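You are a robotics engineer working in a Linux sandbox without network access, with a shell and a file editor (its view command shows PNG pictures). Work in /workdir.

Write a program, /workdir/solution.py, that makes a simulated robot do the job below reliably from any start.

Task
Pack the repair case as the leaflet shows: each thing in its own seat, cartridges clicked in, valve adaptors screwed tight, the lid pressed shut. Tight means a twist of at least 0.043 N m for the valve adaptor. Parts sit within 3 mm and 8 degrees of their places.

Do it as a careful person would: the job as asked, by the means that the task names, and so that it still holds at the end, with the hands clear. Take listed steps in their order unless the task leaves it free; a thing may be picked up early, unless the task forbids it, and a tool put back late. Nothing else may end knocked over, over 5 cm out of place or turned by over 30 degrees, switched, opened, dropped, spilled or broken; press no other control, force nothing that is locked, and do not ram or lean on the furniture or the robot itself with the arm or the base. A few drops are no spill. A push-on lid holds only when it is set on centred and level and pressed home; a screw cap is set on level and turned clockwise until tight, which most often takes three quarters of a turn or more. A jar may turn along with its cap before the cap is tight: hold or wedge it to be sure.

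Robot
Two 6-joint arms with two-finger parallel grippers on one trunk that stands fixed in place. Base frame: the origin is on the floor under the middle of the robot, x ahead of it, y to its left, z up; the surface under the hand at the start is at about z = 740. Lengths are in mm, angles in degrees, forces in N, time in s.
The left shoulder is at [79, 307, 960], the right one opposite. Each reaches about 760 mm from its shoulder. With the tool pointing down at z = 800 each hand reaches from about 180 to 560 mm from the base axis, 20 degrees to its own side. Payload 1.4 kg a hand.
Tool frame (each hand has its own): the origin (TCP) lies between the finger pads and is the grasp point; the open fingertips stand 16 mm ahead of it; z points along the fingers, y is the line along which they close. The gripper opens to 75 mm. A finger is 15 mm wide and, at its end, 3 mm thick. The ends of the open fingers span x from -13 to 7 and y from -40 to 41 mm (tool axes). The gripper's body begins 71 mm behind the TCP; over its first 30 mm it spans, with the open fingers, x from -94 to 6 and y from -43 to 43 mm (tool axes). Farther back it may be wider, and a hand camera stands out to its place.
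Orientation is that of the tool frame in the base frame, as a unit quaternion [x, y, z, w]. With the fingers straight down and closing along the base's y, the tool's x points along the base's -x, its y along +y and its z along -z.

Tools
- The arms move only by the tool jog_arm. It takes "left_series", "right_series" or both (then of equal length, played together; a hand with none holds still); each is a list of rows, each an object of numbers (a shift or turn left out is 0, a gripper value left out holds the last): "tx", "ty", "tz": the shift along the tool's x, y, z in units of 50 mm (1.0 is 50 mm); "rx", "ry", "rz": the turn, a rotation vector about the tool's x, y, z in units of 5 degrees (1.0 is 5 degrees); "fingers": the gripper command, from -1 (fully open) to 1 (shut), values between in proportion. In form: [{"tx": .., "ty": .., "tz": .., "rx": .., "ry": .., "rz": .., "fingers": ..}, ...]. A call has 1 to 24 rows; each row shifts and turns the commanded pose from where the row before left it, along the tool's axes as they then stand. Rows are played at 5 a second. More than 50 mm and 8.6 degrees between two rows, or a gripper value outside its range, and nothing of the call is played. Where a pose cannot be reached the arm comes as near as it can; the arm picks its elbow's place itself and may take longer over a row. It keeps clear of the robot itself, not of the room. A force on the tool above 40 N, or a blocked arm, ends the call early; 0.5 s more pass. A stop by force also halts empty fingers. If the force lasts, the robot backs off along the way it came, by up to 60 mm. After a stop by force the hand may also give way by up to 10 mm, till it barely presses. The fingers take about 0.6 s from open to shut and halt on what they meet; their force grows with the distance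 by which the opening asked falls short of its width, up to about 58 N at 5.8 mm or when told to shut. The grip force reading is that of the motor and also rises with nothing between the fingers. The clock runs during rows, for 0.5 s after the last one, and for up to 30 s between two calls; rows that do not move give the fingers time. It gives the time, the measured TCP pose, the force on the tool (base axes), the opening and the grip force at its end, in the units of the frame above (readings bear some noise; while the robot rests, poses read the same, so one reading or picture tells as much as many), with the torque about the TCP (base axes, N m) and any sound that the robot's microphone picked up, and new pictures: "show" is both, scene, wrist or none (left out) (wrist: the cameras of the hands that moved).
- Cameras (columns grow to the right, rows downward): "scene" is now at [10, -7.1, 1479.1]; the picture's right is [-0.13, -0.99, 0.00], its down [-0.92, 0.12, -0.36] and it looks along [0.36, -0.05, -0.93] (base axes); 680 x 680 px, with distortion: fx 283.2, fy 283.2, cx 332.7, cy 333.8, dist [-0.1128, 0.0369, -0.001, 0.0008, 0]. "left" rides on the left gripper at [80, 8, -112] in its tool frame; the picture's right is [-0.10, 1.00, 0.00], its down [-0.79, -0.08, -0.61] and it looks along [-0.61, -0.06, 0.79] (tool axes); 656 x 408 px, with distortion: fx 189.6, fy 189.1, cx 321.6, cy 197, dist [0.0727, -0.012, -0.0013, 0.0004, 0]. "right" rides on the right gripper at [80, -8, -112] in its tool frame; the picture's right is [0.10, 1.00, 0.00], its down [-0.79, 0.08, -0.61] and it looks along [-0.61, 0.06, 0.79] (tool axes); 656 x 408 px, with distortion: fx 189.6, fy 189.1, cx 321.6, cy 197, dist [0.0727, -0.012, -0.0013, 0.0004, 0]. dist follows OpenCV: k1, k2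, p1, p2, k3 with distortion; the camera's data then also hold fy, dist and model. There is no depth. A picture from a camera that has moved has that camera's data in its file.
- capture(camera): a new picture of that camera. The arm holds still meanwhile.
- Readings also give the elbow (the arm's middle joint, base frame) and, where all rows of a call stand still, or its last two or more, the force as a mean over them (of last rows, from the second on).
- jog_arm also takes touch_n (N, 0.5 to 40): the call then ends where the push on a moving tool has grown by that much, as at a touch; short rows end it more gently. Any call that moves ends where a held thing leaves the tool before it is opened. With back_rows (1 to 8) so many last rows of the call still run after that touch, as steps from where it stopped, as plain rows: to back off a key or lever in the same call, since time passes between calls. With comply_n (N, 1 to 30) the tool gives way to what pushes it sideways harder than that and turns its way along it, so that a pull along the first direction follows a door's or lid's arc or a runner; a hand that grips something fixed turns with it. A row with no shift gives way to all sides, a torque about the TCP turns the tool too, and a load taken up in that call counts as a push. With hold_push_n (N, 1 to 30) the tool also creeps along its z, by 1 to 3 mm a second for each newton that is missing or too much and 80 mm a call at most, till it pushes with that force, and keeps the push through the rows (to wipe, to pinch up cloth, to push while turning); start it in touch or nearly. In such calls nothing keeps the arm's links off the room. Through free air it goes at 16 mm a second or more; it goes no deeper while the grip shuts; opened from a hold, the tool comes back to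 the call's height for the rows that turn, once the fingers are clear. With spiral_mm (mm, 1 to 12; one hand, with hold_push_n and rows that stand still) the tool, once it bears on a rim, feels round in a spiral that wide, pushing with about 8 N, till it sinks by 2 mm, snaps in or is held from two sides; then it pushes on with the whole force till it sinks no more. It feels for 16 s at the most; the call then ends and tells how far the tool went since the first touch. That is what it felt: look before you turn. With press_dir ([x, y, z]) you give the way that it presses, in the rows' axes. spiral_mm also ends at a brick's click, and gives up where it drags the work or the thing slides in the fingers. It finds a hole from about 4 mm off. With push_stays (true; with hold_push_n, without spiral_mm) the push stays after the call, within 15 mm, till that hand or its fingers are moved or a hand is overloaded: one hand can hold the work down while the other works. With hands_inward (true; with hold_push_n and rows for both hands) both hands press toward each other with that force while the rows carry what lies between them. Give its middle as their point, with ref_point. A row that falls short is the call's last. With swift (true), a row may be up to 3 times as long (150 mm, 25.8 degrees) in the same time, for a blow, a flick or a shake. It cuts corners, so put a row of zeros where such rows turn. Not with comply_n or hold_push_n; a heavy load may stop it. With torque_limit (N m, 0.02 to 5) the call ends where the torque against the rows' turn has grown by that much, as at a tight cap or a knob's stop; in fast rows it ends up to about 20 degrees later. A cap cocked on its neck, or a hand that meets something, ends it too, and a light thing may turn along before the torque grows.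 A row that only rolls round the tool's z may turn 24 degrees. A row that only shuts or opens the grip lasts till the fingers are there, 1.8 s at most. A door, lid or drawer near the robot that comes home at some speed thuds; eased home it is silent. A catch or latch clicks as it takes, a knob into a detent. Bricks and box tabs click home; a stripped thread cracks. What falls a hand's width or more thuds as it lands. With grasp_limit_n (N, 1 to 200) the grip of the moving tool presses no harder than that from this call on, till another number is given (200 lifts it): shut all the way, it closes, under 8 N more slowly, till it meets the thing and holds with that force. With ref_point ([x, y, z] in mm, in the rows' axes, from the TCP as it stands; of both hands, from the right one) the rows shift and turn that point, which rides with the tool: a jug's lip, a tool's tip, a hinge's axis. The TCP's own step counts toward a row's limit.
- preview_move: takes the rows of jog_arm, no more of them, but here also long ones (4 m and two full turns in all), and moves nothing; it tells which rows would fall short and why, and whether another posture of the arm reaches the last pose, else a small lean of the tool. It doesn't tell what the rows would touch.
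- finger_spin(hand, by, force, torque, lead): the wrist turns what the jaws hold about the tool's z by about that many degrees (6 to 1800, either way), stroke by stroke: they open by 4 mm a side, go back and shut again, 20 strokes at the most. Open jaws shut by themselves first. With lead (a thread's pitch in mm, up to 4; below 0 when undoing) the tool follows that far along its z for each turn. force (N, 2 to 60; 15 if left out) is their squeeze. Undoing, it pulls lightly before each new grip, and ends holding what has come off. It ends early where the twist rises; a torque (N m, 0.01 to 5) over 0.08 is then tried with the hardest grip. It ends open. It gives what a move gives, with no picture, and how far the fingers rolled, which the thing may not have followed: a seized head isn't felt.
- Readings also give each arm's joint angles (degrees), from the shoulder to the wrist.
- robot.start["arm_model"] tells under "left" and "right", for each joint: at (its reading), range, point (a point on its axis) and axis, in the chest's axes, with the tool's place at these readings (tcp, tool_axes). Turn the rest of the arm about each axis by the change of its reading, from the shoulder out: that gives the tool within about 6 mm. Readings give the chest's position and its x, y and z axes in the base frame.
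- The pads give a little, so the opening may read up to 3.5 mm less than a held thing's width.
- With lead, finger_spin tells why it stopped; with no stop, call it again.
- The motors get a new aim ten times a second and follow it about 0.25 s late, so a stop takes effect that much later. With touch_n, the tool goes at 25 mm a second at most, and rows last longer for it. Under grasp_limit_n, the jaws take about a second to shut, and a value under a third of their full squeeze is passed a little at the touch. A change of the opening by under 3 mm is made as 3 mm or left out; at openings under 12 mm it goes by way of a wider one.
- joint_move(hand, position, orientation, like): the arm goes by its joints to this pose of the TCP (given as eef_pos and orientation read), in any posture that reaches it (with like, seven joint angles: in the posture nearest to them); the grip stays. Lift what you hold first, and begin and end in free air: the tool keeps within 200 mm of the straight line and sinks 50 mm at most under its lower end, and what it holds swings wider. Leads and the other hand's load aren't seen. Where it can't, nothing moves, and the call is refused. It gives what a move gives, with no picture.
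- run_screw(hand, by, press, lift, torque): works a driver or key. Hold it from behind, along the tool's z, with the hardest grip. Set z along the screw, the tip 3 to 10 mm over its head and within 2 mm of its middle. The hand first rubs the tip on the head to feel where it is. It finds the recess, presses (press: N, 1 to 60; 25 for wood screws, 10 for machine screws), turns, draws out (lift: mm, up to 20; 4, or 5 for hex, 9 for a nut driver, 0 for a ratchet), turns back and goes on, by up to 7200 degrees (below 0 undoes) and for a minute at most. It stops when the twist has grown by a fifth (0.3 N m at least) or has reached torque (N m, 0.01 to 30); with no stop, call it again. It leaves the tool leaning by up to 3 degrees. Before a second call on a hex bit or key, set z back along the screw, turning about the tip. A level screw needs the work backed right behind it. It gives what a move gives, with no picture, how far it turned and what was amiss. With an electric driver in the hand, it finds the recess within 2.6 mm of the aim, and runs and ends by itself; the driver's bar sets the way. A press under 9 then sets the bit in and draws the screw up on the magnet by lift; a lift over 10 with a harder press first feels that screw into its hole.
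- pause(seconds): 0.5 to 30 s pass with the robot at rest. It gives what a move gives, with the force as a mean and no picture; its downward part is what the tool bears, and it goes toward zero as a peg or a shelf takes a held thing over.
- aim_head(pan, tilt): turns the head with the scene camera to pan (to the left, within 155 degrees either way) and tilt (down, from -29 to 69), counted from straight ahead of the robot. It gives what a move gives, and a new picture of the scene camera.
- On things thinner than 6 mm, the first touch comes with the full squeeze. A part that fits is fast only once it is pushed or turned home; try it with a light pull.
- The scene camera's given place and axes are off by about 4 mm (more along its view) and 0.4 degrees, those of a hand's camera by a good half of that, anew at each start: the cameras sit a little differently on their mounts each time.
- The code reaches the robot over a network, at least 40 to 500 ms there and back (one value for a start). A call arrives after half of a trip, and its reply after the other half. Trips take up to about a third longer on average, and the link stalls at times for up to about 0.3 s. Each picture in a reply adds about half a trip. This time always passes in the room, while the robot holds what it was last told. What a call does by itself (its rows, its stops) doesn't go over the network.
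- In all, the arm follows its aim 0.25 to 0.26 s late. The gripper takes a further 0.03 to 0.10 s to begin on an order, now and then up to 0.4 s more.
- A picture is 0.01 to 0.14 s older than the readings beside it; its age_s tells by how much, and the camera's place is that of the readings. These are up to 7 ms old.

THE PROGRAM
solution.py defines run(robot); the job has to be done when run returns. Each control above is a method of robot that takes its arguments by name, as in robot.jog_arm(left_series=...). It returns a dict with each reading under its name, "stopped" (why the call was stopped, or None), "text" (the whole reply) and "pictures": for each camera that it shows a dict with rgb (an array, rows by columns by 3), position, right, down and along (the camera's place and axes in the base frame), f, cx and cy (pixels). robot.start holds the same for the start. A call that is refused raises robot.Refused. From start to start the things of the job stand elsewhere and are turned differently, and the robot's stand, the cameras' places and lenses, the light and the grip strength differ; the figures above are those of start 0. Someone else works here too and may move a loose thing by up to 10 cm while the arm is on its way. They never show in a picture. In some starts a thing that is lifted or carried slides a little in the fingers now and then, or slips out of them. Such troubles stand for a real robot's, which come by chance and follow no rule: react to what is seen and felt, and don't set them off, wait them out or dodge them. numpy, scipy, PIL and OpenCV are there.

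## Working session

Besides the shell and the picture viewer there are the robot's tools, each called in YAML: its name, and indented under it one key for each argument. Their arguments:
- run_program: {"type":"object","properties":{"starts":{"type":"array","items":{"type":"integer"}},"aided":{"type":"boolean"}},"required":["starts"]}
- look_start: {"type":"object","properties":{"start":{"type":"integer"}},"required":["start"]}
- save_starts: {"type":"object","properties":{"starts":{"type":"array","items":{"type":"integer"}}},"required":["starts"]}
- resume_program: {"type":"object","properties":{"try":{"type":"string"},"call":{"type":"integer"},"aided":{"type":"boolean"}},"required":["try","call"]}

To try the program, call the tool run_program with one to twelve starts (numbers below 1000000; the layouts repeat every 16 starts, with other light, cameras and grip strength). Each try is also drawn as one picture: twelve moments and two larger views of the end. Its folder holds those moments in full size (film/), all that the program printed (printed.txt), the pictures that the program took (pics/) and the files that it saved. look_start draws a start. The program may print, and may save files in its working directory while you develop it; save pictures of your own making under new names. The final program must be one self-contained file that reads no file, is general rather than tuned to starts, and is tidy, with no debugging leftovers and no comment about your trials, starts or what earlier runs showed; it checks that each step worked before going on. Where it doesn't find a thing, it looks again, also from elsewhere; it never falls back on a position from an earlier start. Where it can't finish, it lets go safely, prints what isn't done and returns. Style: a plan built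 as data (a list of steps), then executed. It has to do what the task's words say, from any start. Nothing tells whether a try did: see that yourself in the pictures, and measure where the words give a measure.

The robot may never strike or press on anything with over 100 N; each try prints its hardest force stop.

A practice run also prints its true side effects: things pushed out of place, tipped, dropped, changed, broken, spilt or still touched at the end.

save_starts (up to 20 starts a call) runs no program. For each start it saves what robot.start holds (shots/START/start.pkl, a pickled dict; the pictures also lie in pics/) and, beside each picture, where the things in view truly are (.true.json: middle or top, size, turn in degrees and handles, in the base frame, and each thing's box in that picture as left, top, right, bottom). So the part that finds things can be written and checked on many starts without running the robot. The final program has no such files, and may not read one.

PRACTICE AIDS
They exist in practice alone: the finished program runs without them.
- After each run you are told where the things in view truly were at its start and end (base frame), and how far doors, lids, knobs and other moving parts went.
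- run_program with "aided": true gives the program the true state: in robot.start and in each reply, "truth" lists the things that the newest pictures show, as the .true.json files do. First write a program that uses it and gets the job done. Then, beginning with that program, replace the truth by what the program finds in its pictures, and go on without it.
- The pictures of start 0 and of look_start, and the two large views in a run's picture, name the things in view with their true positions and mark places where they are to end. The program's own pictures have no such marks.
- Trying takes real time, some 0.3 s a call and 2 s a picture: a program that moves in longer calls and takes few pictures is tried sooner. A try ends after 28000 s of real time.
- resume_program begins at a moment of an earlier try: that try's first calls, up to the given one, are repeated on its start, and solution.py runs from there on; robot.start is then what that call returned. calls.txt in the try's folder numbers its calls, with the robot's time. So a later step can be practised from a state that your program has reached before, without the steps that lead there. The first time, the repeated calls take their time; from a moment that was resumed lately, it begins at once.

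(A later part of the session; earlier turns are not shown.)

View /workdir/v/ov0.png

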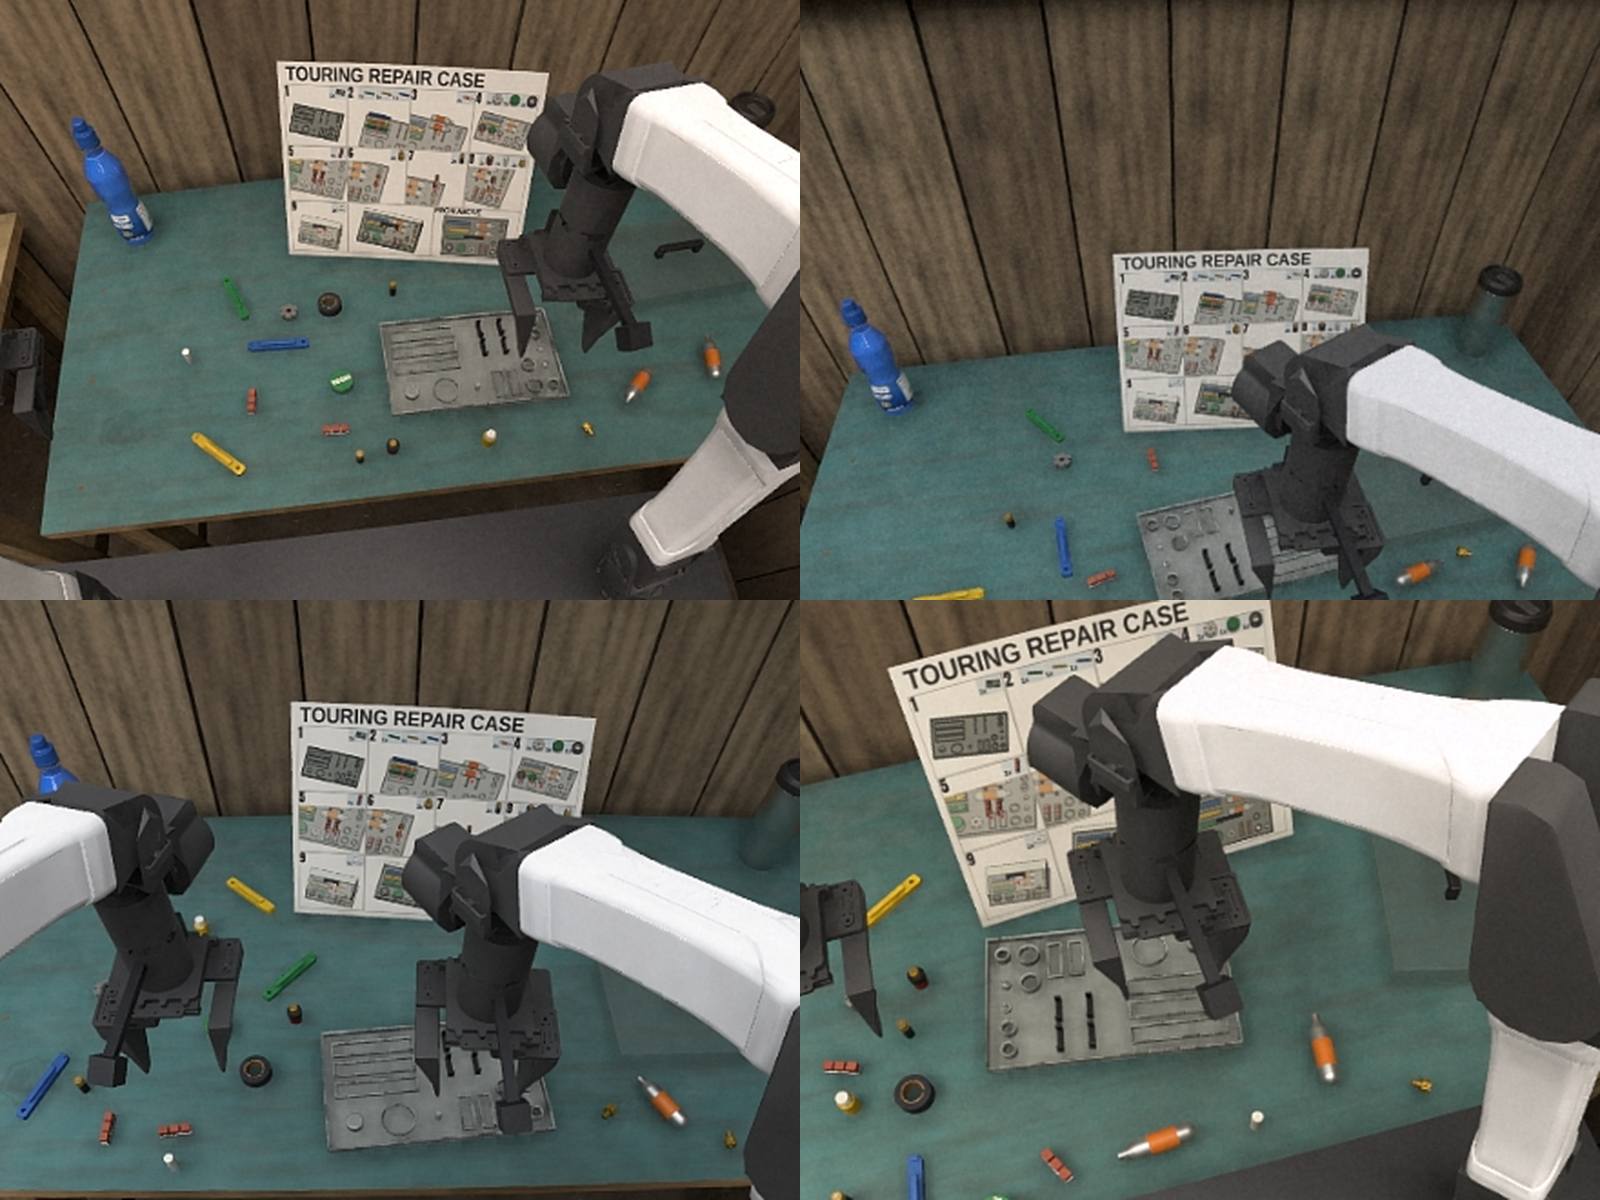

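View /workdir/v/ov1.png

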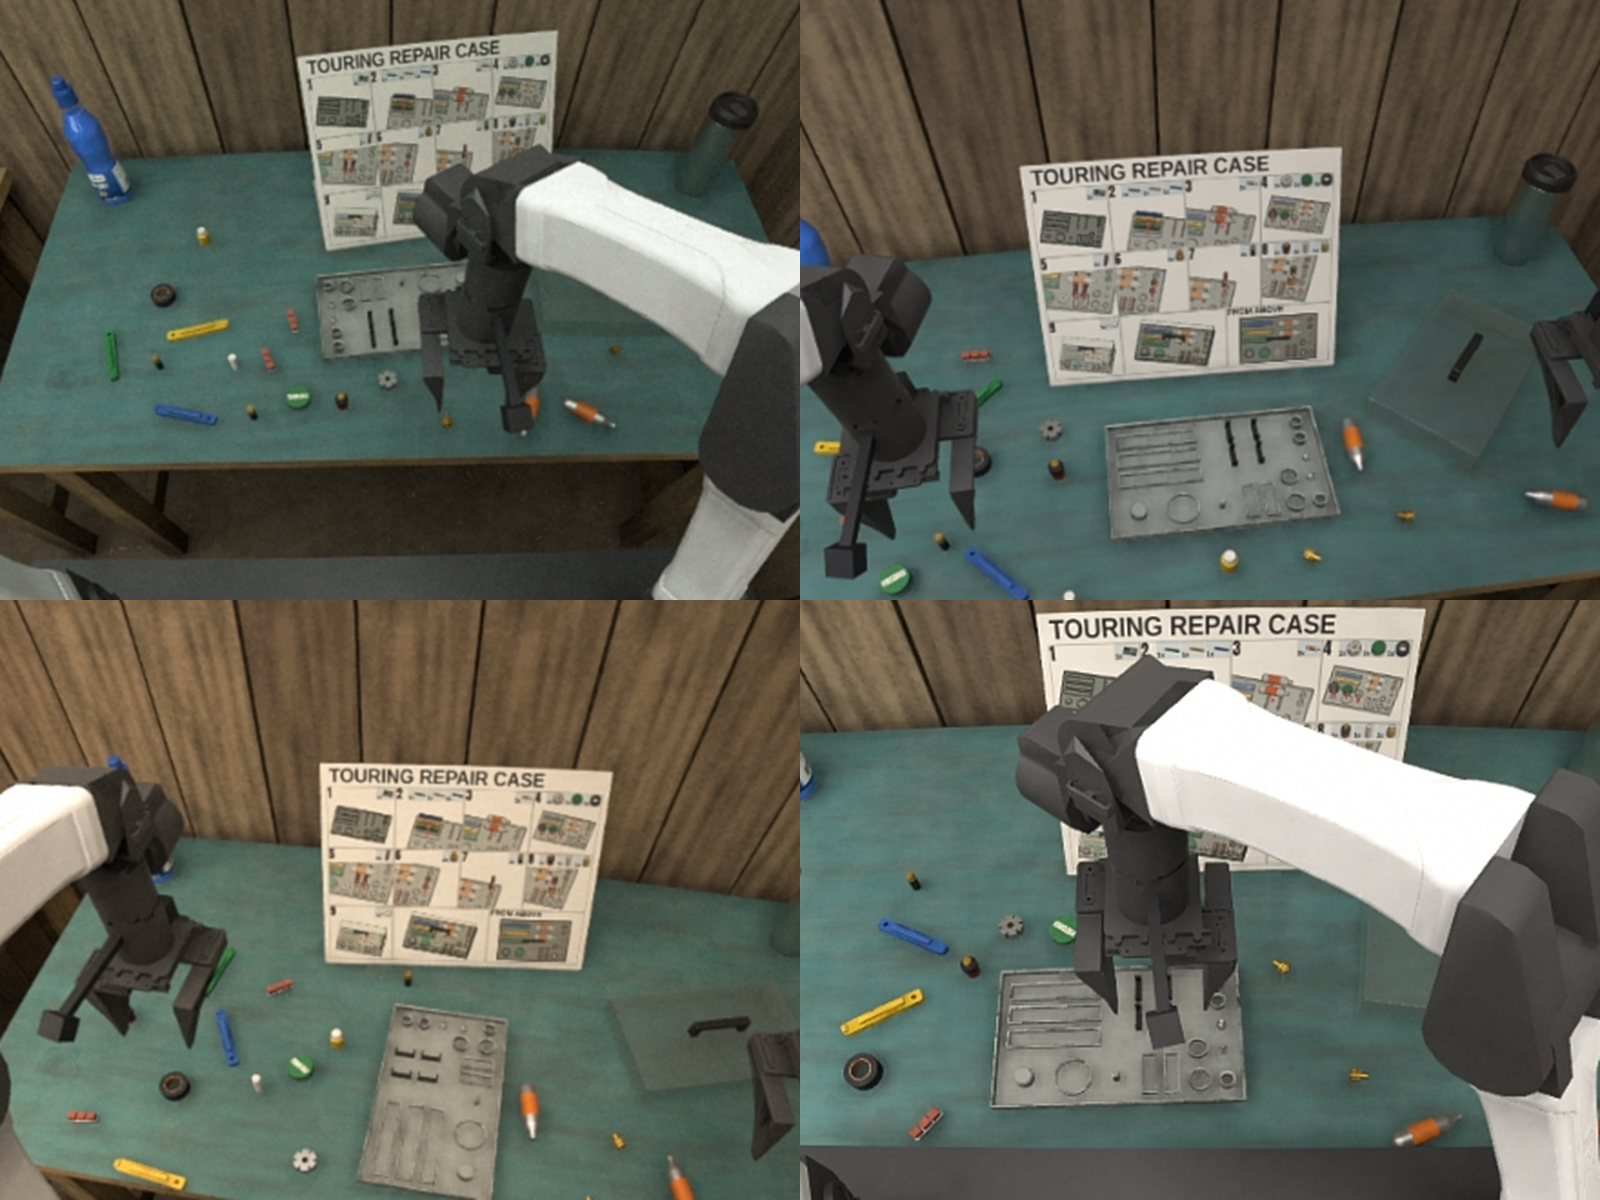

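View /workdir/v/ov2.png

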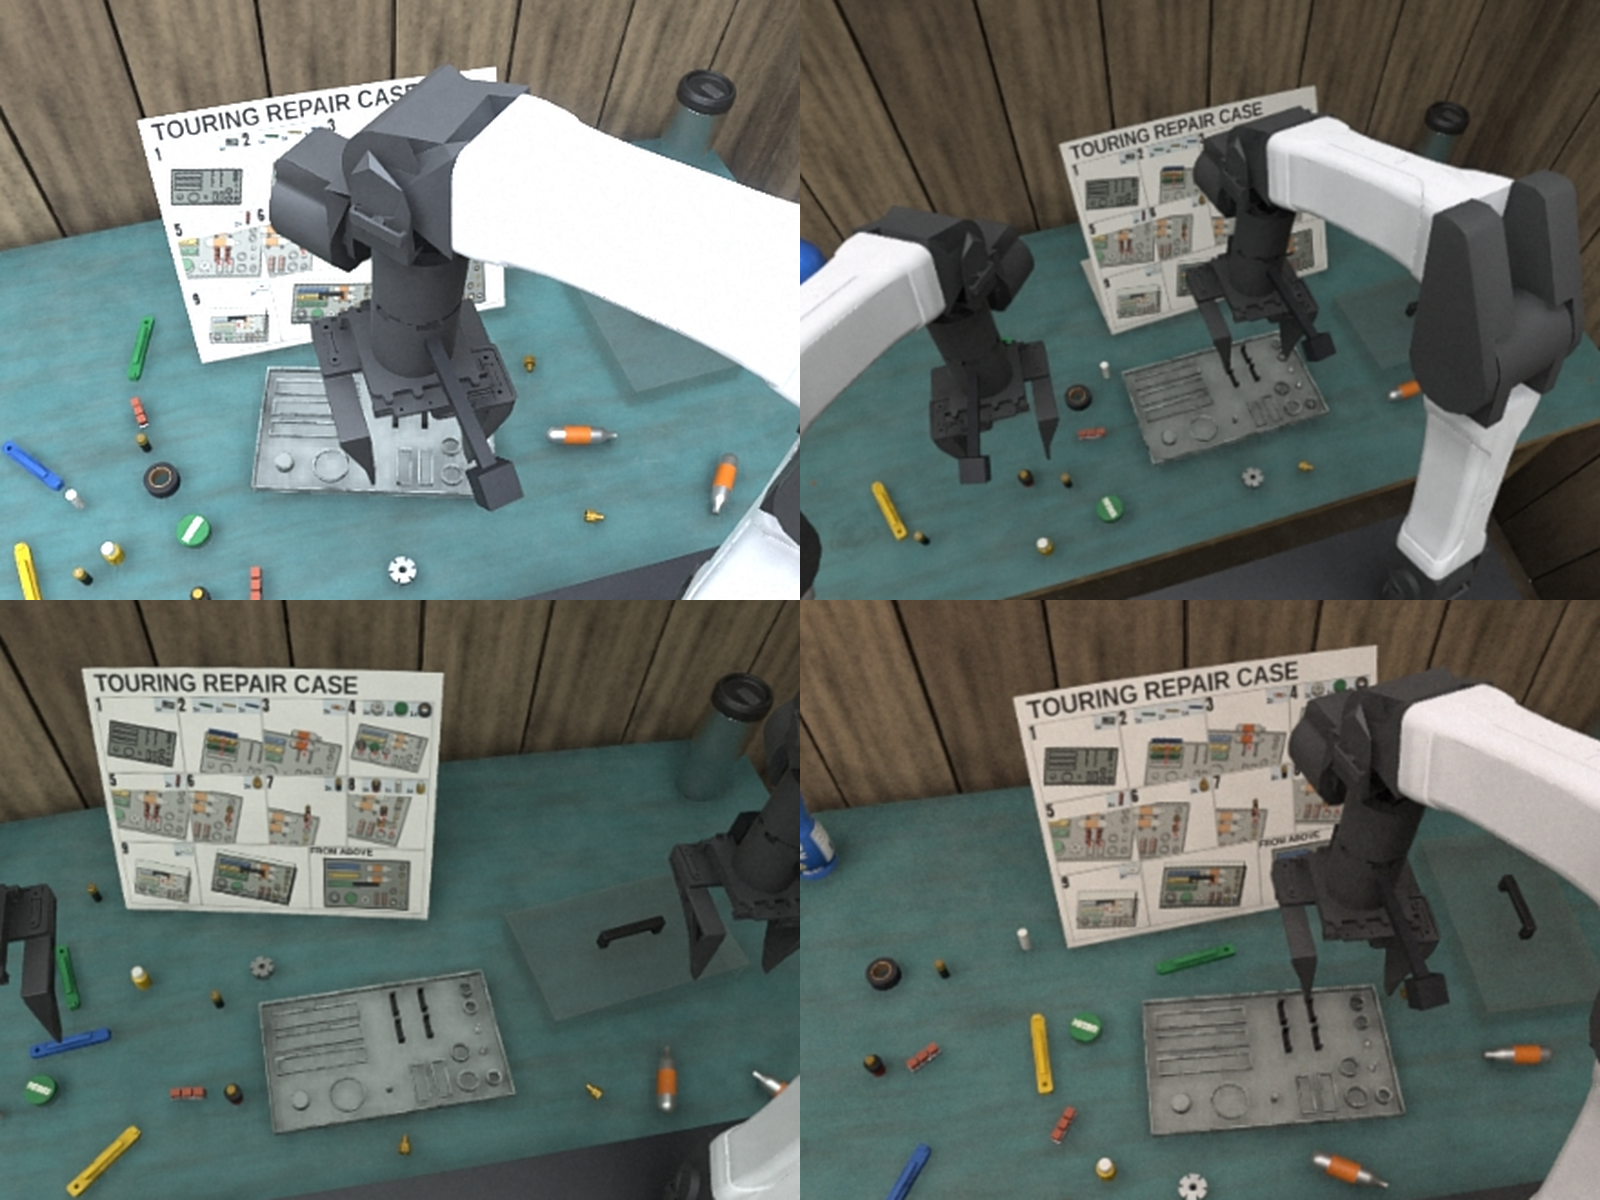

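View /workdir/v/ov3.png

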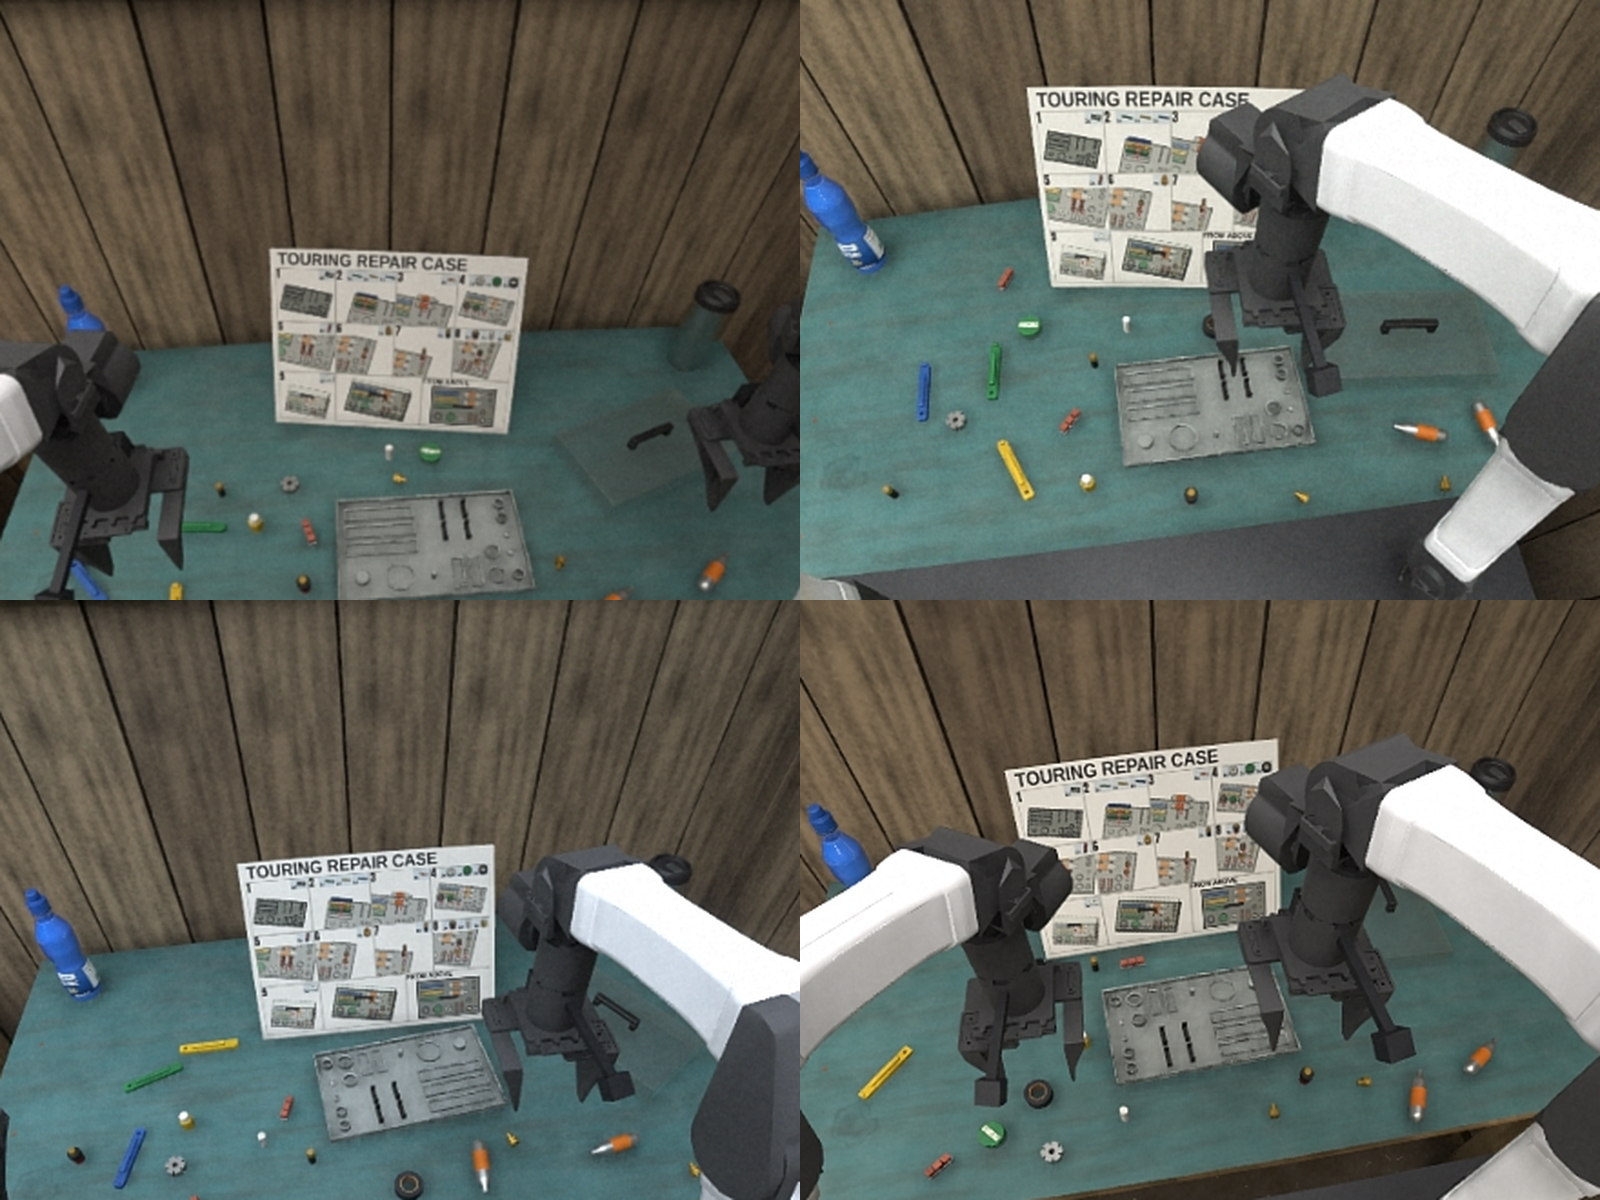

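```bash
cd /workdir; grep -E "start|repair|valve" truths.txt | awk '{$1=$1};1' | paste -sd' ' | sed 's/start/\nstart/g'; python3 -c "
import pickle
for s in range(16):
    d=pickle.load(open(f'shots/{s}/start.pkl','rb'))
    p=d['pictures']
    print(s,d['left_eef_pos'],d['right_eef_pos'],d['head pan, tilt'],d['chest position'],p['scene']['position'],p['scene']['f'],p['left']['f'],p['left']['rgb'].shape)
"
```

```text
start 0 repair case [453.0, -204.0, 751.0] [288.0, 174.0, 22.0] -90.0 0 [740.0, 762.0] {} 
start 1 repair case [485.0, -157.0, 751.0] [288.0, 174.0, 22.0] 97.0 0 [740.0, 762.0] {} 
start 2 repair case [435.0, -79.0, 751.0] [288.0, 174.0, 22.0] -85.0 0 [740.0, 762.0] {} valve adaptor [385.0, -305.0, 747.0] [15.0, 15.0, 20.0] -136.0 90 [740.0, 755.0] {} 
start 3 repair case [434.0, -34.0, 751.0] [288.0, 174.0, 22.0] 82.0 0 [740.0, 762.0] {} 
start 4 repair case [612.0, -37.0, 751.0] [288.0, 174.0, 22.0] 96.0 0 [740.0, 762.0] {} 
start 5 repair case [490.0, -100.0, 751.0] [288.0, 174.0, 22.0] -90.0 0 [740.0, 762.0] {} valve adaptor [353.0, -199.0, 747.0] [15.0, 15.0, 20.0] -31.0 90 [740.0, 755.0] {} 
start 6 repair case [431.0, 4.0, 751.0] [288.0, 174.0, 22.0] -1.0 0 [740.0, 762.0] {} 
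start 7 repair case [326.0, 82.0, 751.0] [288.0, 174.0, 22.0] -88.0 0 [740.0, 762.0] {} 
start 8 repair case [436.0, -111.0, 751.0] [288.0, 174.0, 22.0] -106.0 0 [740.0, 762.0] {} 
start 9 repair case [462.0, -219.0, 751.0] [288.0, 174.0, 22.0] -89.0 0 [740.0, 762.0] {} 
start 10 repair case [353.0, -64.0, 751.0] [288.0, 174.0, 22.0] -90.0 0 [740.0, 762.0] {} 
start 11 repair case [380.0, -153.0, 751.0] [288.0, 174.0, 22.0] -93.0 0 [740.0, 762.0] {} 
start 12 repair case [440.0, -100.0, 751.0] [288.0, 174.0, 22.0] -90.0 0 [740.0, 762.0] {} 
start 13 repair case [390.0, -100.0, 751.0] [288.0, 174.0, 22.0] -90.0 0 [740.0, 762.0] {} 
start 14 repair case [567.0, -117.0, 751.0] [288.0, 174.0, 22.0] 96.0 0 [740.0, 762.0] {} 
start 15 repair case [484.0, -116.0, 751.0] [288.0, 174.0, 22.0] 92.0 0 [740.0, 762.0] {}
0 [298.9, 399.5, 953.5] [316.3, -235.9, 989.9] [-7.3, 68.8] [0.0, -0.0, 960.0] [  10.    -7.1 1479.1] 283.2 189.6 (408, 656, 3)
1 [290.4, 420.2, 951.6] [287.5, -168.6, 979.2] [-8.1, 50.6] [0.0, 0.1, 959.9] [  30.4  -10.9 1500.3] 321.3 189.6 (408, 656, 3)
2 [348.4, 184.7, 954.3] [316.0, -102.4, 954.6] [-0.8, 58.9] [-0.0, 0.2, 959.9] [ 2.2500e+01 -9.0000e-01  1.4898e+03] 354.2 189.6 (408, 656, 3)
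3 [336.5, 210.0, 953.7] [318.2, -90.5, 954.1] [-15.0, 66.4] [0.1, -0.0, 959.9] [  11.5  -15.4 1481.5] 391.6 189.6 (408, 656, 3)
4 [247.5, 482.4, 1001.4] [315.4, -101.0, 955.2] [-1.4, 66.2] [0.0, 0.1, 959.8] [  13.7   -1.5 1481.2] 302.3 189.6 (408, 656, 3)
5 [338.5, 204.5, 951.5] [359.8, -472.5, 953.6] [-7.0, 56.8] [0.2, 0.1, 960.1] [  24.3   -8.6 1492.3] 364.8 189.6 (408, 656, 3)
6 [340.1, 313.7, 975.8] [310.1, -366.1, 950.5] [8.9, 58.6] [-0.0, -0.0, 959.8] [  22.1   10.6 1490.2] 324.0 189.6 (408, 656, 3)
7 [279.8, 406.6, 953.4] [269.5, 29.7, 955.8] [-0.2, 68.8] [-0.1, 0.0, 959.9] [ 1.0300e+01 -2.0000e-01  1.4791e+03] 371.7 189.6 (408, 656, 3)
8 [266.8, 453.2, 993.4] [249.4, -106.2, 1018.9] [-13.7, 62.6] [0.0, -0.1, 960.1] [  16.3  -15.2 1485.5] 377.2 189.6 (408, 656, 3)
9 [325.7, 75.5, 955.0] [376.1, -219.9, 953.3] [-17.1, 63.6] [0.1, 0.1, 959.9] [  14.2  -18.5 1484.4] 302.4 189.6 (408, 656, 3)
10 [298.1, 261.3, 1001.0] [294.1, -406.7, 949.0] [-9.1, 65.7] [0.0, 0.0, 959.9] [  13.6   -9.6 1482.2] 362.6 189.6 (408, 656, 3)
11 [270.3, 447.4, 984.7] [341.1, -196.7, 952.8] [-7.5, 63.1] [-0.2, -0.2, 959.8] [  17.    -8.4 1484.9] 387.7 189.6 (408, 656, 3)
12 [310.7, 242.7, 984.5] [362.0, -466.3, 953.9] [-4.1, 52.5] [0.1, 0.0, 960.0] [  29.1   -5.5 1497.8] 302.2 189.6 (408, 656, 3)
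13 [277.4, 437.1, 980.1] [300.9, -142.1, 1000.6] [-7.9, 68.2] [-0.0, -0.1, 960.0] [  11.6   -8.  1477.2] 296.0 189.6 (408, 656, 3)
14 [295.1, 406.8, 955.4] [350.4, -233.3, 987.2] [-8.3, 52.1] [0.2, 0.0, 960.0] [  29.2  -11.1 1498.1] 310.1 189.6 (408, 656, 3)
15 [317.4, 95.7, 955.0] [277.7, -186.7, 1025.0] [-9.7, 61.3] [0.0, -0.0, 960.1] [  18.8  -11.1 1487. ] 302.5 189.6 (408, 656, 3)
```

look_start:
  start: 5

```text
time_s: 0.0
left_eef_pos: [338.5, 204.5, 951.5]
left_orientation: [0.005, 1.0, 0.003, -0.001]
left_ft_force: [0.9, 0.1, -0.1]
left_moment: [0.01, -0.01, 0.01]
left_width: 75.0
left_grip_force: 0.0
left_joint angles: [16.7, 14.5, 0.0, 94.7, 71.0, 90.3, 16.1]
left_elbow: [142.0, 274.9, 1216.1]
right_eef_pos: [359.8, -472.5, 953.6]
right_orientation: [0.007, 1.0, -0.006, 0.007]
right_ft_force: [0.5, 0.7, -0.2]
right_moment: [-0.02, -0.01, 0.01]
right_width: 75.0
right_grip_force: 0.1
right_joint angles: [-26.6, 24.3, 0.0, 80.9, 73.8, 90.3, -25.8]
right_elbow: [175.0, -358.1, 1201.0]
chest position: [0.2, 0.1, 960.1]
chest axes: [[1.0, 0.0, 0.0], [0.0, 1.0, 0.0], [0.0, 0.0, 1.0]]
head pan, tilt: [-7.0, 56.8]
pictures: runs/002_start5/pics/000_scene.png, runs/002_start5/pics/000_right.png, runs/002_start5/pics/000_left.png
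```

```bash
cd /workdir; python3 -c "
from PIL import Image
im=Image.open('shots/5/pics/000_scene.png').crop((230,150,430,310)).resize((1400,1120),Image.BICUBIC); im.save('v/a.png')
"
```

```text
(no output)
```

View /workdir/runs/002_start5/pics/000_scene.png

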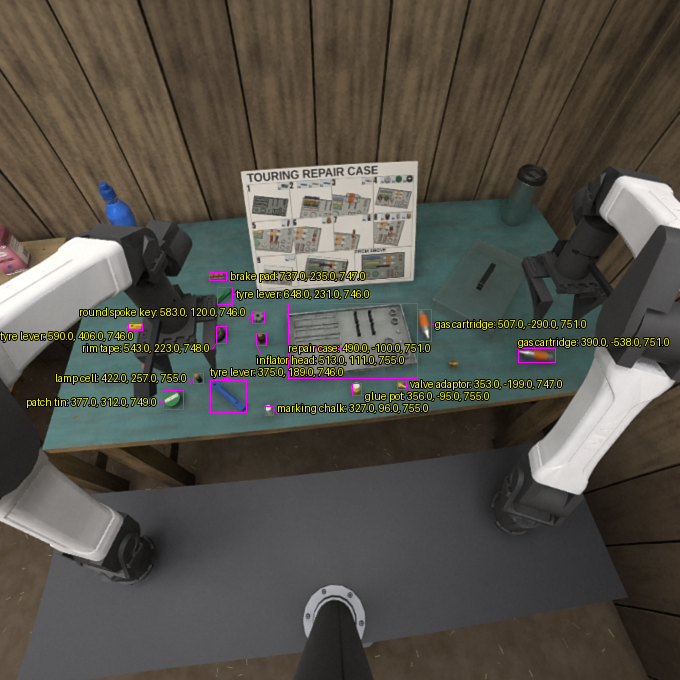

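View /workdir/v/a.png

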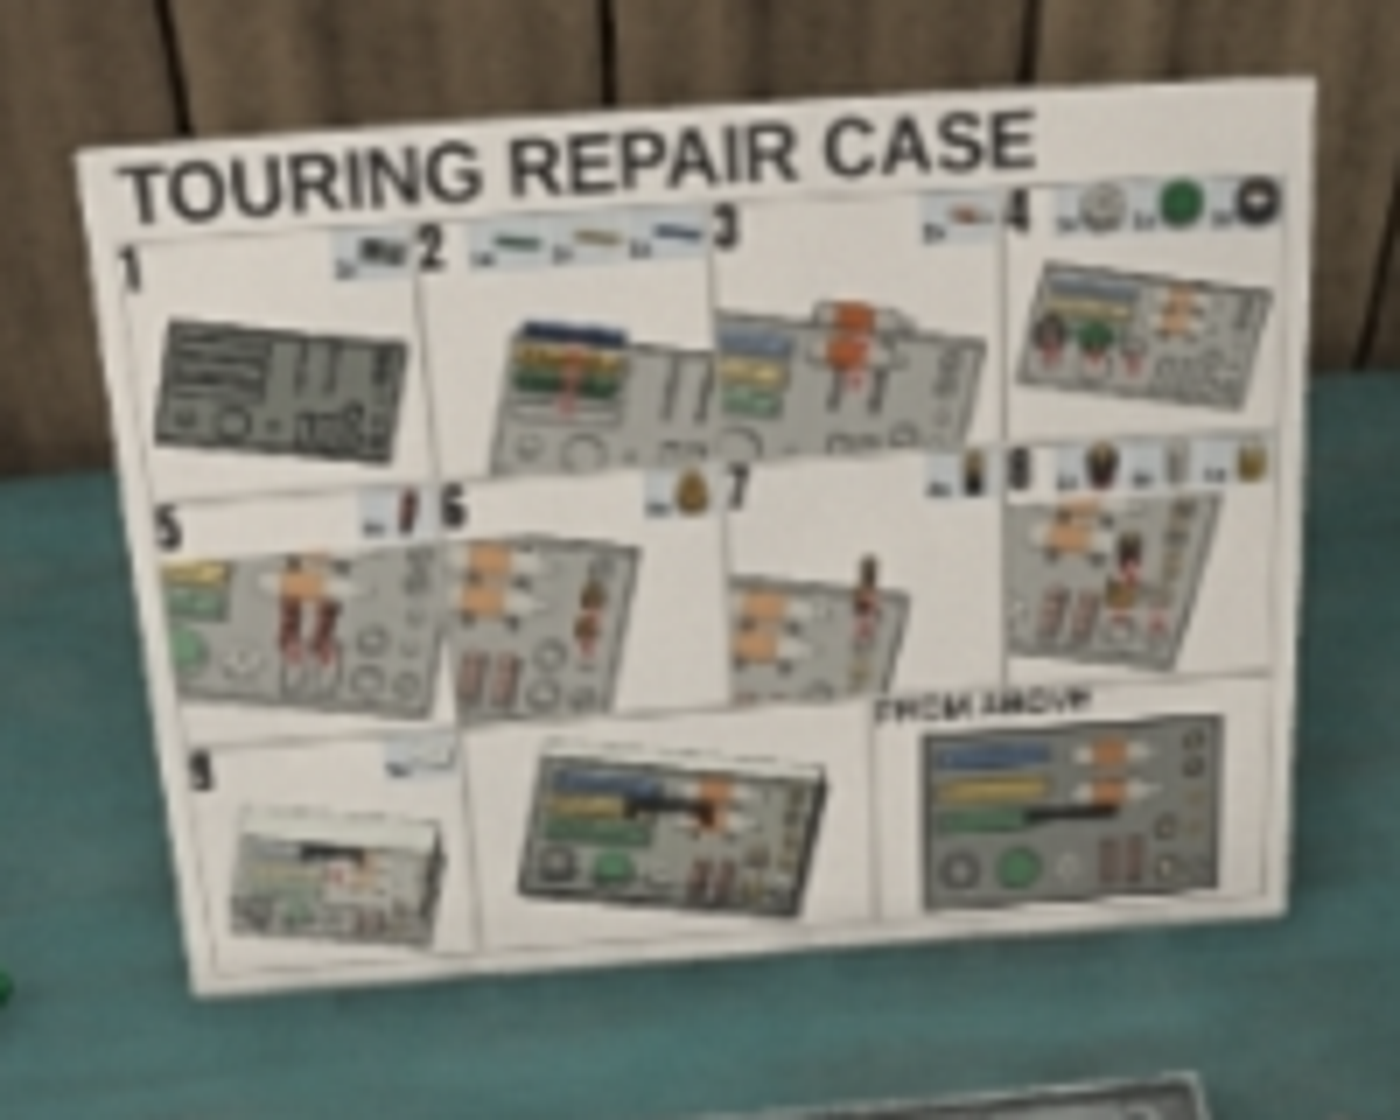

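```bash
cd /workdir; mkdir -p dev; cat > dev/cam.py <<'E'
import numpy as np, cv2, json
from PIL import Image
class Cam:
    def __init__(s,p):
        s.p=np.array(p['position'],float); R=np.array([p['right'],p['down'],p['along']],float).T
        u,_,vt=np.linalg.svd(R); s.R=u@vt
        s.K=np.array([[p['f'],0,p['cx']],[0,p.get('fy',p['f']),p['cy']],[0,0,1.]]); s.d=np.array(p.get('dist',[0]*5),float)
        s.rgb=p.get('rgb')
    def proj(s,X):
        X=np.atleast_2d(X); c=(X-s.p)@s.R
        x=c[:,0]/c[:,2]; y=c[:,1]/c[:,2]; r2=x*x+y*y; k1,k2,p1,p2,k3=s.d
        g=1+k1*r2+k2*r2*r2+k3*r2**3
        return np.c_[s.K[0,0]*(x*g+2*p1*x*y+p2*(r2+2*x*x))+s.K[0,2], s.K[1,1]*(y*g+p1*(r2+2*y*y)+2*p2*x*y)+s.K[1,2]]
    def ray(s,uv):
        n=cv2.undistortPointsIter(np.array(uv,float).reshape(-1,1,2),s.K,s.d,None,None,(3,50,1e-9)).reshape(-1,2)
        return np.c_[n,np.ones(len(n))]@s.R.T
    def onz(s,uv,z):
        r=s.ray(uv); return s.p+r*((z-s.p[2])/r[:,2])[:,None]
def load(png):
    p=json.load(open(png[:-4]+'.json')); p['rgb']=np.array(Image.open(png).convert('RGB')); return Cam(p)
E
cd dev; python3 -c "
from cam import *
c=load('../shots/5/pics/000_scene.png')
print(c.onz([[258,292],[414,281],[486,276],[516,215]],740))
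r=c.ray([[241,172],[418,161]])
for z in (950,1000,1050): print(c.onz([[241,172],[418,161]],z))
"
```

```text
[[ 669.30464731  113.83104327  740.        ]
 [ 656.40758185 -310.94825518  740.        ]
 [ 651.92858395 -520.19257369  740.        ]
 [ 900.06457567 -721.72922673  740.        ]]
[[ 903.64218028  123.6978206   950.        ]
 [ 897.11405511 -346.28746688  950.        ]]
[[ 822.56692855  111.49997618 1000.        ]
 [ 816.6406958  -315.1527198  1000.        ]]
[[ 741.49167682   99.30213176 1050.        ]
 [ 736.16733648 -284.01797271 1050.        ]]
```

```bash
cd /workdir; cat > dev/xlib.py <<'E'
import numpy as np, pickle, math
from scipy.spatial.transform import Rotation as Rot
DOWN=np.array([[-1,0,0],[0,1,0],[0,0,-1.]])
def Rz(a): return Rot.from_euler('z',a,degrees=True).as_matrix()
def Ry(a): return Rot.from_euler('y',a,degrees=True).as_matrix()
def Rx(a): return Rot.from_euler('x',a,degrees=True).as_matrix()
LOG=[]
class X:
    def __init__(s,robot):
        s.r=robot; s.last=robot.start; s.cmd={}
        for h in('left','right'): s.cmd[h]=s.pose(h)
        s.keep('start',robot.start)
    def keep(s,tag,r):
        s.last=r; LOG.append((tag,{k:v for k,v in r.items()},{h:(c[0].copy(),c[1].copy()) for h,c in s.cmd.items()})); return r
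    def pose(s,h): return np.array(s.last[h+'_eef_pos'],float),Rot.from_quat(s.last[h+'_orientation']).as_matrix()
    def rows(s,h,p,R,step=40,rstep=8,fingers=None):
        p0,R0=s.cmd[h]; p=np.array(p,float)
        rv=Rot.from_matrix(R0.T@R).as_rotvec()
        n=max(1,int(math.ceil(max(np.linalg.norm(p-p0)/step,np.degrees(np.linalg.norm(rv))/rstep))))
        out=[]
        for i in range(n):
            Ri=R0@Rot.from_rotvec(rv*i/n).as_matrix()
            t=Ri.T@(p-p0)/n/50; r=np.degrees(rv)/n/5
            row=dict(tx=t[0],ty=t[1],tz=t[2],rx=r[0],ry=r[1],rz=r[2]); row={k:float(v) for k,v in row.items()}
            if fingers is not None: row['fingers']=fingers
            out.append(row)
        return out
    def go(s,h,p,R=None,step=40,rstep=8,fingers=None,show='none',tag='go',wait=0,**kw):
        if R is None: R=s.cmd[h][1]
        rows=s.rows(h,p,R,step,rstep,fingers)+[{'tx':0.0}]*wait
        s.cmd[h]=(np.array(p,float),R)
        while rows:
            part,rows=rows[:24],rows[24:]
            r=s.r.jog_arm(**{h+'_series':part},show=show if not rows else 'none',**kw)
        s.keep(tag,r)
        q,Q=s.pose(h)
        print(tag,h,'t',r['time_s'],'cmd',np.round(p,1),'err',np.round(q-p,1),'rot',np.round(np.degrees(Rot.from_matrix(Q@R.T).as_rotvec()),1),'F',r[h+'_ft_force'],'w',r[h+'_width'],r['stopped'])
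        return r
    def cap(s,cam,tag='cap'): return s.keep(tag,s.r.capture(camera=cam))
    def save(s,name='log.pkl'): pickle.dump(LOG,open(name,'wb'))
E
cat > dev/x1.py <<'E'
def run(robot):
    print([m for m in dir(robot) if not m.startswith('_')])
    x=X(robot)
    try:
        print({k:v for k,v in robot.start.items() if k=='truth'})
        x.go('left',[250,480,980],DOWN)
        r=x.go('right',[400,-250,980],DOWN,show='both'); print(r['text']); print(list(r))
        R=Ry(-45)@DOWN
        n=np.array([-0.86,0,0.51])
        for k,(u,ys) in enumerate([(0.72,[-260,-155,-50,55]),(0.44,[55,-50,-155,-260]),(0.16,[-240,-100,40])]):
            for y in ys:
                t=np.array([662+155*u,y,740+260*u])
                cam=t+n*175
                if k==2: 
                    R=Ry(-35)@DOWN; cam=t+Ry(10)@n*170
                p=cam-R@np.array([80,-8,-112])
                x.go('right',p,R,show='wrist',wait=1)
        x.go('right',[450,-100,900],DOWN,show='wrist',wait=1)
        for y in (-200,-100,0):
            for xx in (500,570):
                x.go('right',[xx,y,815],DOWN,show='wrist',wait=1)
        x.go('right',[500,-300,900],DOWN,show='wrist',wait=1)
        x.go('right',[600,-500,900],DOWN,show='both',wait=1)
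    finally: x.save()
E
cat dev/xlib.py dev/x1.py > solution.py
```

```text
(no output)
```

run_program:
  starts: [5]
  aided: true

```text
start 5: the program ran to its end; ended at 39 s after 22 calls; force stops 0; side effects: none; picture: runs/003_start5/film.png
truly, at the start (base frame, mm): repair case middle [490.0, -100.0, 751.0], turned -90.0 degrees; tyre lever middle [375.0, 189.0, 746.0], turned -134.0 degrees; tyre lever middle [590.0, 406.0, 746.0], turned -98.0 degrees; tyre lever middle [648.0, 231.0, 746.0], turned -42.0 degrees; rim tape middle [543.0, 223.0, 748.0], turned 16.0 degrees; patch tin middle [377.0, 312.0, 749.0], turned -61.0 degrees; round spoke key middle [583.0, 120.0, 746.0], turned -132.0 degrees; brake pad middle [737.0, 235.0, 747.0], turned -1.0 degrees; brake pad middle [478.0, 379.0, 747.0], turned 45.0 degrees; glue pot middle [356.0, -95.0, 755.0], turned -115.0 degrees; marking chalk middle [327.0, 96.0, 755.0], turned -172.0 degrees; inflator head middle [513.0, 111.0, 755.0], turned 108.0 degrees; lamp cell middle [422.0, 257.0, 755.0], turned 159.0 degrees; gas cartridge middle [507.0, -290.0, 751.0], turned 178.0 degrees; gas cartridge middle [390.0, -538.0, 751.0], turned 72.0 degrees; valve adaptor middle [353.0, -199.0, 747.0], turned -31.0 degrees
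truly, at the end (base frame, mm): repair case middle [490.0, -100.0, 751.0], turned -90.0 degrees; tyre lever middle [375.0, 189.0, 746.0], turned -134.0 degrees; tyre lever middle [590.0, 406.0, 746.0], turned -98.0 degrees; tyre lever middle [648.0, 231.0, 746.0], turned -42.0 degrees; rim tape middle [543.0, 223.0, 748.0], turned 16.0 degrees; patch tin middle [377.0, 312.0, 749.0], turned -61.0 degrees; round spoke key middle [583.0, 120.0, 746.0], turned -132.0 degrees; brake pad middle [737.0, 235.0, 747.0], turned -1.0 degrees; brake pad middle [478.0, 379.0, 747.0], turned 45.0 degrees; glue pot middle [356.0, -95.0, 755.0], turned -115.0 degrees; marking chalk middle [327.0, 96.0, 755.0], turned -172.0 degrees; inflator head middle [513.0, 111.0, 755.0], turned 108.0 degrees; lamp cell middle [537.0, 301.0, 755.0], turned -58.0 degrees; lamp cell middle [422.0, 257.0, 755.0], turned 159.0 degrees; gas cartridge middle [507.0, -290.0, 751.0], turned 178.0 degrees; gas cartridge middle [390.0, -538.0, 751.0], turned 72.0 degrees
, "right joints allow a turn about the tool's z of", 'chest position', 'chest axes', 'head pan, tilt', 'truth', 'pictures']
go right t 6.3 cmd [ 758.9 -252.   993.8] err [-195.2    8.8   -7.5] rot [ 1.  24.   0.3] F [-6.3, 0.2, -2.1] w 75.0 None
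go right t 7.4 cmd [ 758.9 -147.   993.8] err [-197.   -81.8   -4. ] rot [ 0.5 23.6  0.9] F [-4.4, -0.8, -0.7] w 75.0 None
go right t 8.5 cmd [758.9 -42.  993.8] err [-198.8 -174.4   -3.9] rot [ 0.5 23.5  0.9] F [-2.4, -0.8, 1.2] w 75.0 None
go right t 9.7 cmd [758.9  63.  993.8] err [-203.4 -268.7  -11.7] rot [ 0.2 25.1  1. ] F [1.0, -0.3, -0.6] w 75.0 None
go right t 11.5 cmd [715.5  63.  921. ] err [-228.2 -271.1    2.7] rot [-0.1 26.6  0.5] F [10.5, 1.6, 2.4] w 75.0 None
go right t 13.2 cmd [715.5 -42.  921. ] err [-225.4 -273.6    3.9] rot [ 0.1 25.8 -1.4] F [8.8, 0.0, 1.8] w 75.0 None
go right t 14.9 cmd [ 715.5 -147.   921. ] err [-226.4 -270.3   16.6] rot [-0.4 22.9 -1.4] F [-8.2, 2.8, -3.1] w 75.0 None
go right t 16.6 cmd [ 715.5 -252.   921. ] err [-228.5 -271.2   18.8] rot [-0.6 23.1 -1.4] F [-10.6, 5.3, -2.4] w 75.0 None
go right t 18.3 cmd [ 687.6 -232.   846.5] err [-259.  -267.7   21.3] rot [ 1.9 25.8 -0.7] F [9.3, -5.5, -0.8] w 75.0 None
go right t 20.3 cmd [687.6 -92.  846.5] err [-256.9 -266.8   23.7] rot [ 0.5 25.7  1. ] F [8.8, -1.2, -0.5] w 75.0 None
go right t 22.2 cmd [687.6  48.  846.5] err [-257.1 -268.1   29.6] rot [ 0.5 24.4  1.2] F [-5.5, -0.8, -2.0] w 75.0 None
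go right t 24.4 cmd [ 450 -100  900] err [-153.5 -222.3   73.5] rot [ 0.3 14.2 -0.9] F [-0.4, 1.4, -3.2] w 75.0 None
go right t 26.3 cmd [ 500 -200  815] err [-182.9 -223.2   76.8] rot [ 0.7 14.4 -0.8] F [-3.1, 2.4, 0.4] w 75.0 None
go right t 27.8 cmd [ 570 -200  815] err [-180.5 -228.8   57.4] rot [-0.2 12.9  0.5] F [-9.8, 2.6, -1.9] w 75.0 None
go right t 29.7 cmd [ 500 -100  815] err [-181.8 -230.8   72.1] rot [-0.2 15.9  0.8] F [7.5, -1.9, 0.4] w 75.0 None
go right t 31.2 cmd [ 570 -100  815] err [-180.9 -233.4   59. ] rot [-0.5 13.   0.2] F [-9.7, -0.8, -1.1] w 75.0 None
go right t 33.1 cmd [500   0 815] err [-180.5 -231.    70.2] rot [-0.7 15.6  0.8] F [7.9, 1.0, 0.6] w 75.0 None
go right t 34.9 cmd [570   0 815] err [-182.1 -224.4   57.5] rot [-0.1 13.2 -0.2] F [-9.4, -0.9, -0.5] w 75.0 None
go right t 37.2 cmd [ 500 -300  900] err [-149.1 -160.2   43.4] rot [ 0.3 13.6 -1.4] F [-4.1, 2.1, -2.7] w 75.0 None
go right t 38.4 cmd [ 600 -500  900] err [-243.6   30.9   48.1] rot [-0.2 12.2 -0.5] F [-7.3, 4.9, -3.3] w 75.0 None
```

```bash
cd /workdir; ls runs/003_start5 runs/003_start5/pics | head -30; cut -c1-900 runs/003_start5/printed.txt | head -32; head -c 600 runs/003_start5/calls.txt
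```

```text
runs/003_start5:
calls.txt
film
film.png
log.pkl
pics
printed.txt
solution.py

runs/003_start5/pics:
000_left.json
000_left.png
000_right.json
000_right.png
000_scene.json
000_scene.png
002_right.json
002_right.png
002_scene.json
002_scene.png
003_right.json
003_right.png
004_right.json
004_right.png
005_right.json
005_right.png
006_right.json
006_right.png
008_right.json
008_right.png
['Refused', 'start']
{'truth': [{'name': 'repair case', 'centre': [490.0, -100.0, 751.0], 'size': [288.0, 174.0, 22.0], 'yaw': -90.0, 'tilt': 0, 'foot_top_z': [740.0, 762.0]}, {'name': 'tyre lever', 'centre': [375.0, 189.0, 746.0], 'size': [104.0, 16.0, 13.0], 'yaw': -134.0, 'tilt': 0, 'foot_top_z': [740.0, 753.0]}, {'name': 'tyre lever', 'centre': [590.0, 406.0, 746.0], 'size': [104.0, 16.0, 13.0], 'yaw': -98.0, 'tilt': 0, 'foot_top_z': [740.0, 753.0]}, {'name': 'tyre lever', 'centre': [648.0, 231.0, 746.0], 'size': [104.0, 16.0, 13.0], 'yaw': -42.0, 'tilt': 0, 'foot_top_z': [740.0, 753.0]}, {'name': 'rim tape', 'centre': [543.0, 223.0, 748.0], 'size': [42.0, 42.0, 16.0], 'yaw': 16.0, 'tilt': 0, 'foot_top_z': [740.0, 756.0]}, {'name': 'patch tin', 'centre': [377.0, 312.0, 749.0], 'size': [39.0, 39.0, 17.0], 'yaw': -61.0, 'tilt': 0, 'foot_top_z': [740.0, 757.0]}, {'name': 'round spoke key', 'centre': [583.0,
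go left t 2.3 cmd [250 480 980] err [-4.1 -1.9 -2.2] rot [1.1 0.  2.1] F [-5.1, -2.7, -4.0] w 75.0 None
go right t 4.3 cmd [ 400 -250  980] err [ 1.5 -0.5 -1.2] rot [ 0.2 -1.7  1.7] F [-7.8, -1.0, -3.8] w 75.0 None
time_s: 4.3
left_eef_pos: [244.1, 478.4, 978.0]
left_orientation: [-0.004, 1.0, 0.006, -0.003]
left_ft_force: [-4.7, -3.7, -4.3]
left_moment: [0.12, -0.01, 0.09]
left_width: 75.0
left_grip_force: 0.0
left_joint angles: [-37.6, 3.7, 0.0, 101.2, 74.9, 90.7, -37.2]
left_elbow: [89.1, 323.1, 1223.1]
right_eef_pos: [401.5, -250.5, 978.8]
right_orientation: [-0.015, 1.0, 0.002, 0.015]
right_ft_force: [-7.8, -1.0, -3.8]
right_moment: [-0.09, -0.12, 0.1]
right_width: 75.0
right_grip_force: 0.0
right_joint angles: [7.5, 24.6, 0.0, 74.5, 79.2, 90.0, 5.8]
right_elbow: [188.8, -283.1, 1200.1]
right joints allow a turn about the tool's z of: [110.0, -130.0]
chest position: [0.2, 0.2, 960.1]
chest axes: [[1.0, 0.0, 0.0], [0.0, 1.0, -0.0001], [0.0, 0.0001, 1.0]]
head pan, tilt: [-7.0, 56.8]
['stopped', 'text', 'time_s', 'left_eef_pos', 'left_orientation', 'left_ft_force', 'left_moment', 'left_width', 'left_grip_force', 'left_joint angles', 'left_elbow', 'right_eef_pos', 'right_orientation', 'right_ft_force', 'right_moment', 'right_width', 'right_grip_force', 'right_joint angles', 'right_elbow', "right joints allow a turn about the tool's z of", 'chest position', 'chest axes', 'head pan, tilt', 'truth', 'pictures']
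go right t 6.3 cmd [ 758.9 -252.   993.8] err [-195.2    8.8   -7.5] rot [ 1.  24.   0.3] F [-6.3, 0.2, -2.1] w 75.0 None
go right t 7.4 cmd [ 758.9 -147.   993.8] err [-197.   -81.8   -4. ] rot [ 0.5 23.6  0.9] F [-4.4, -0.8, -0.7] w 75.0 None
go right t 8.5 cmd [758.9 -42.  993.8] err [-198.8 -174.4   -3.9] rot [ 0.5 23.5  0.9] F [-2.4, -0.8, 1.2] w 75.0 None
go right t 9.7 cmd [758.9  63.  993.8] err [-203.4 -268.7  -11.7] rot [ 0.2 25.1  1. ] F [1.0, -0.3, -0.6] w 75.0 None
go right t 11.5 cmd [715.5  63.  921. ] err [-228.2 -271.1    2.7] rot [-0.1 26.6  0.5] F [10.5, 1.6, 2.4] w 75.0 None
go right t 13.2 cmd [715.5 -42.  921. ] err [-225.4 -273.6    3.9] rot [ 0.1 25.8 -1.4] F [8.8, 0.0, 1.8] w 75.0 None
1 2.3 s jog_arm
2 4.3 s jog_arm
3 6.3 s jog_arm
4 7.4 s jog_arm
5 8.5 s jog_arm
6 9.7 s jog_arm
7 11.5 s jog_arm
8 13.2 s jog_arm
9 14.9 s jog_arm
10 16.6 s jog_arm
11 18.3 s jog_arm
12 20.3 s jog_arm
13 22.2 s jog_arm
14 24.4 s jog_arm
15 26.3 s jog_arm
16 27.8 s jog_arm
17 29.7 s jog_arm
18 31.2 s jog_arm
19 33.1 s jog_arm
20 34.9 s jog_arm
21 37.2 s jog_arm
22 38.4 s jog_arm
```

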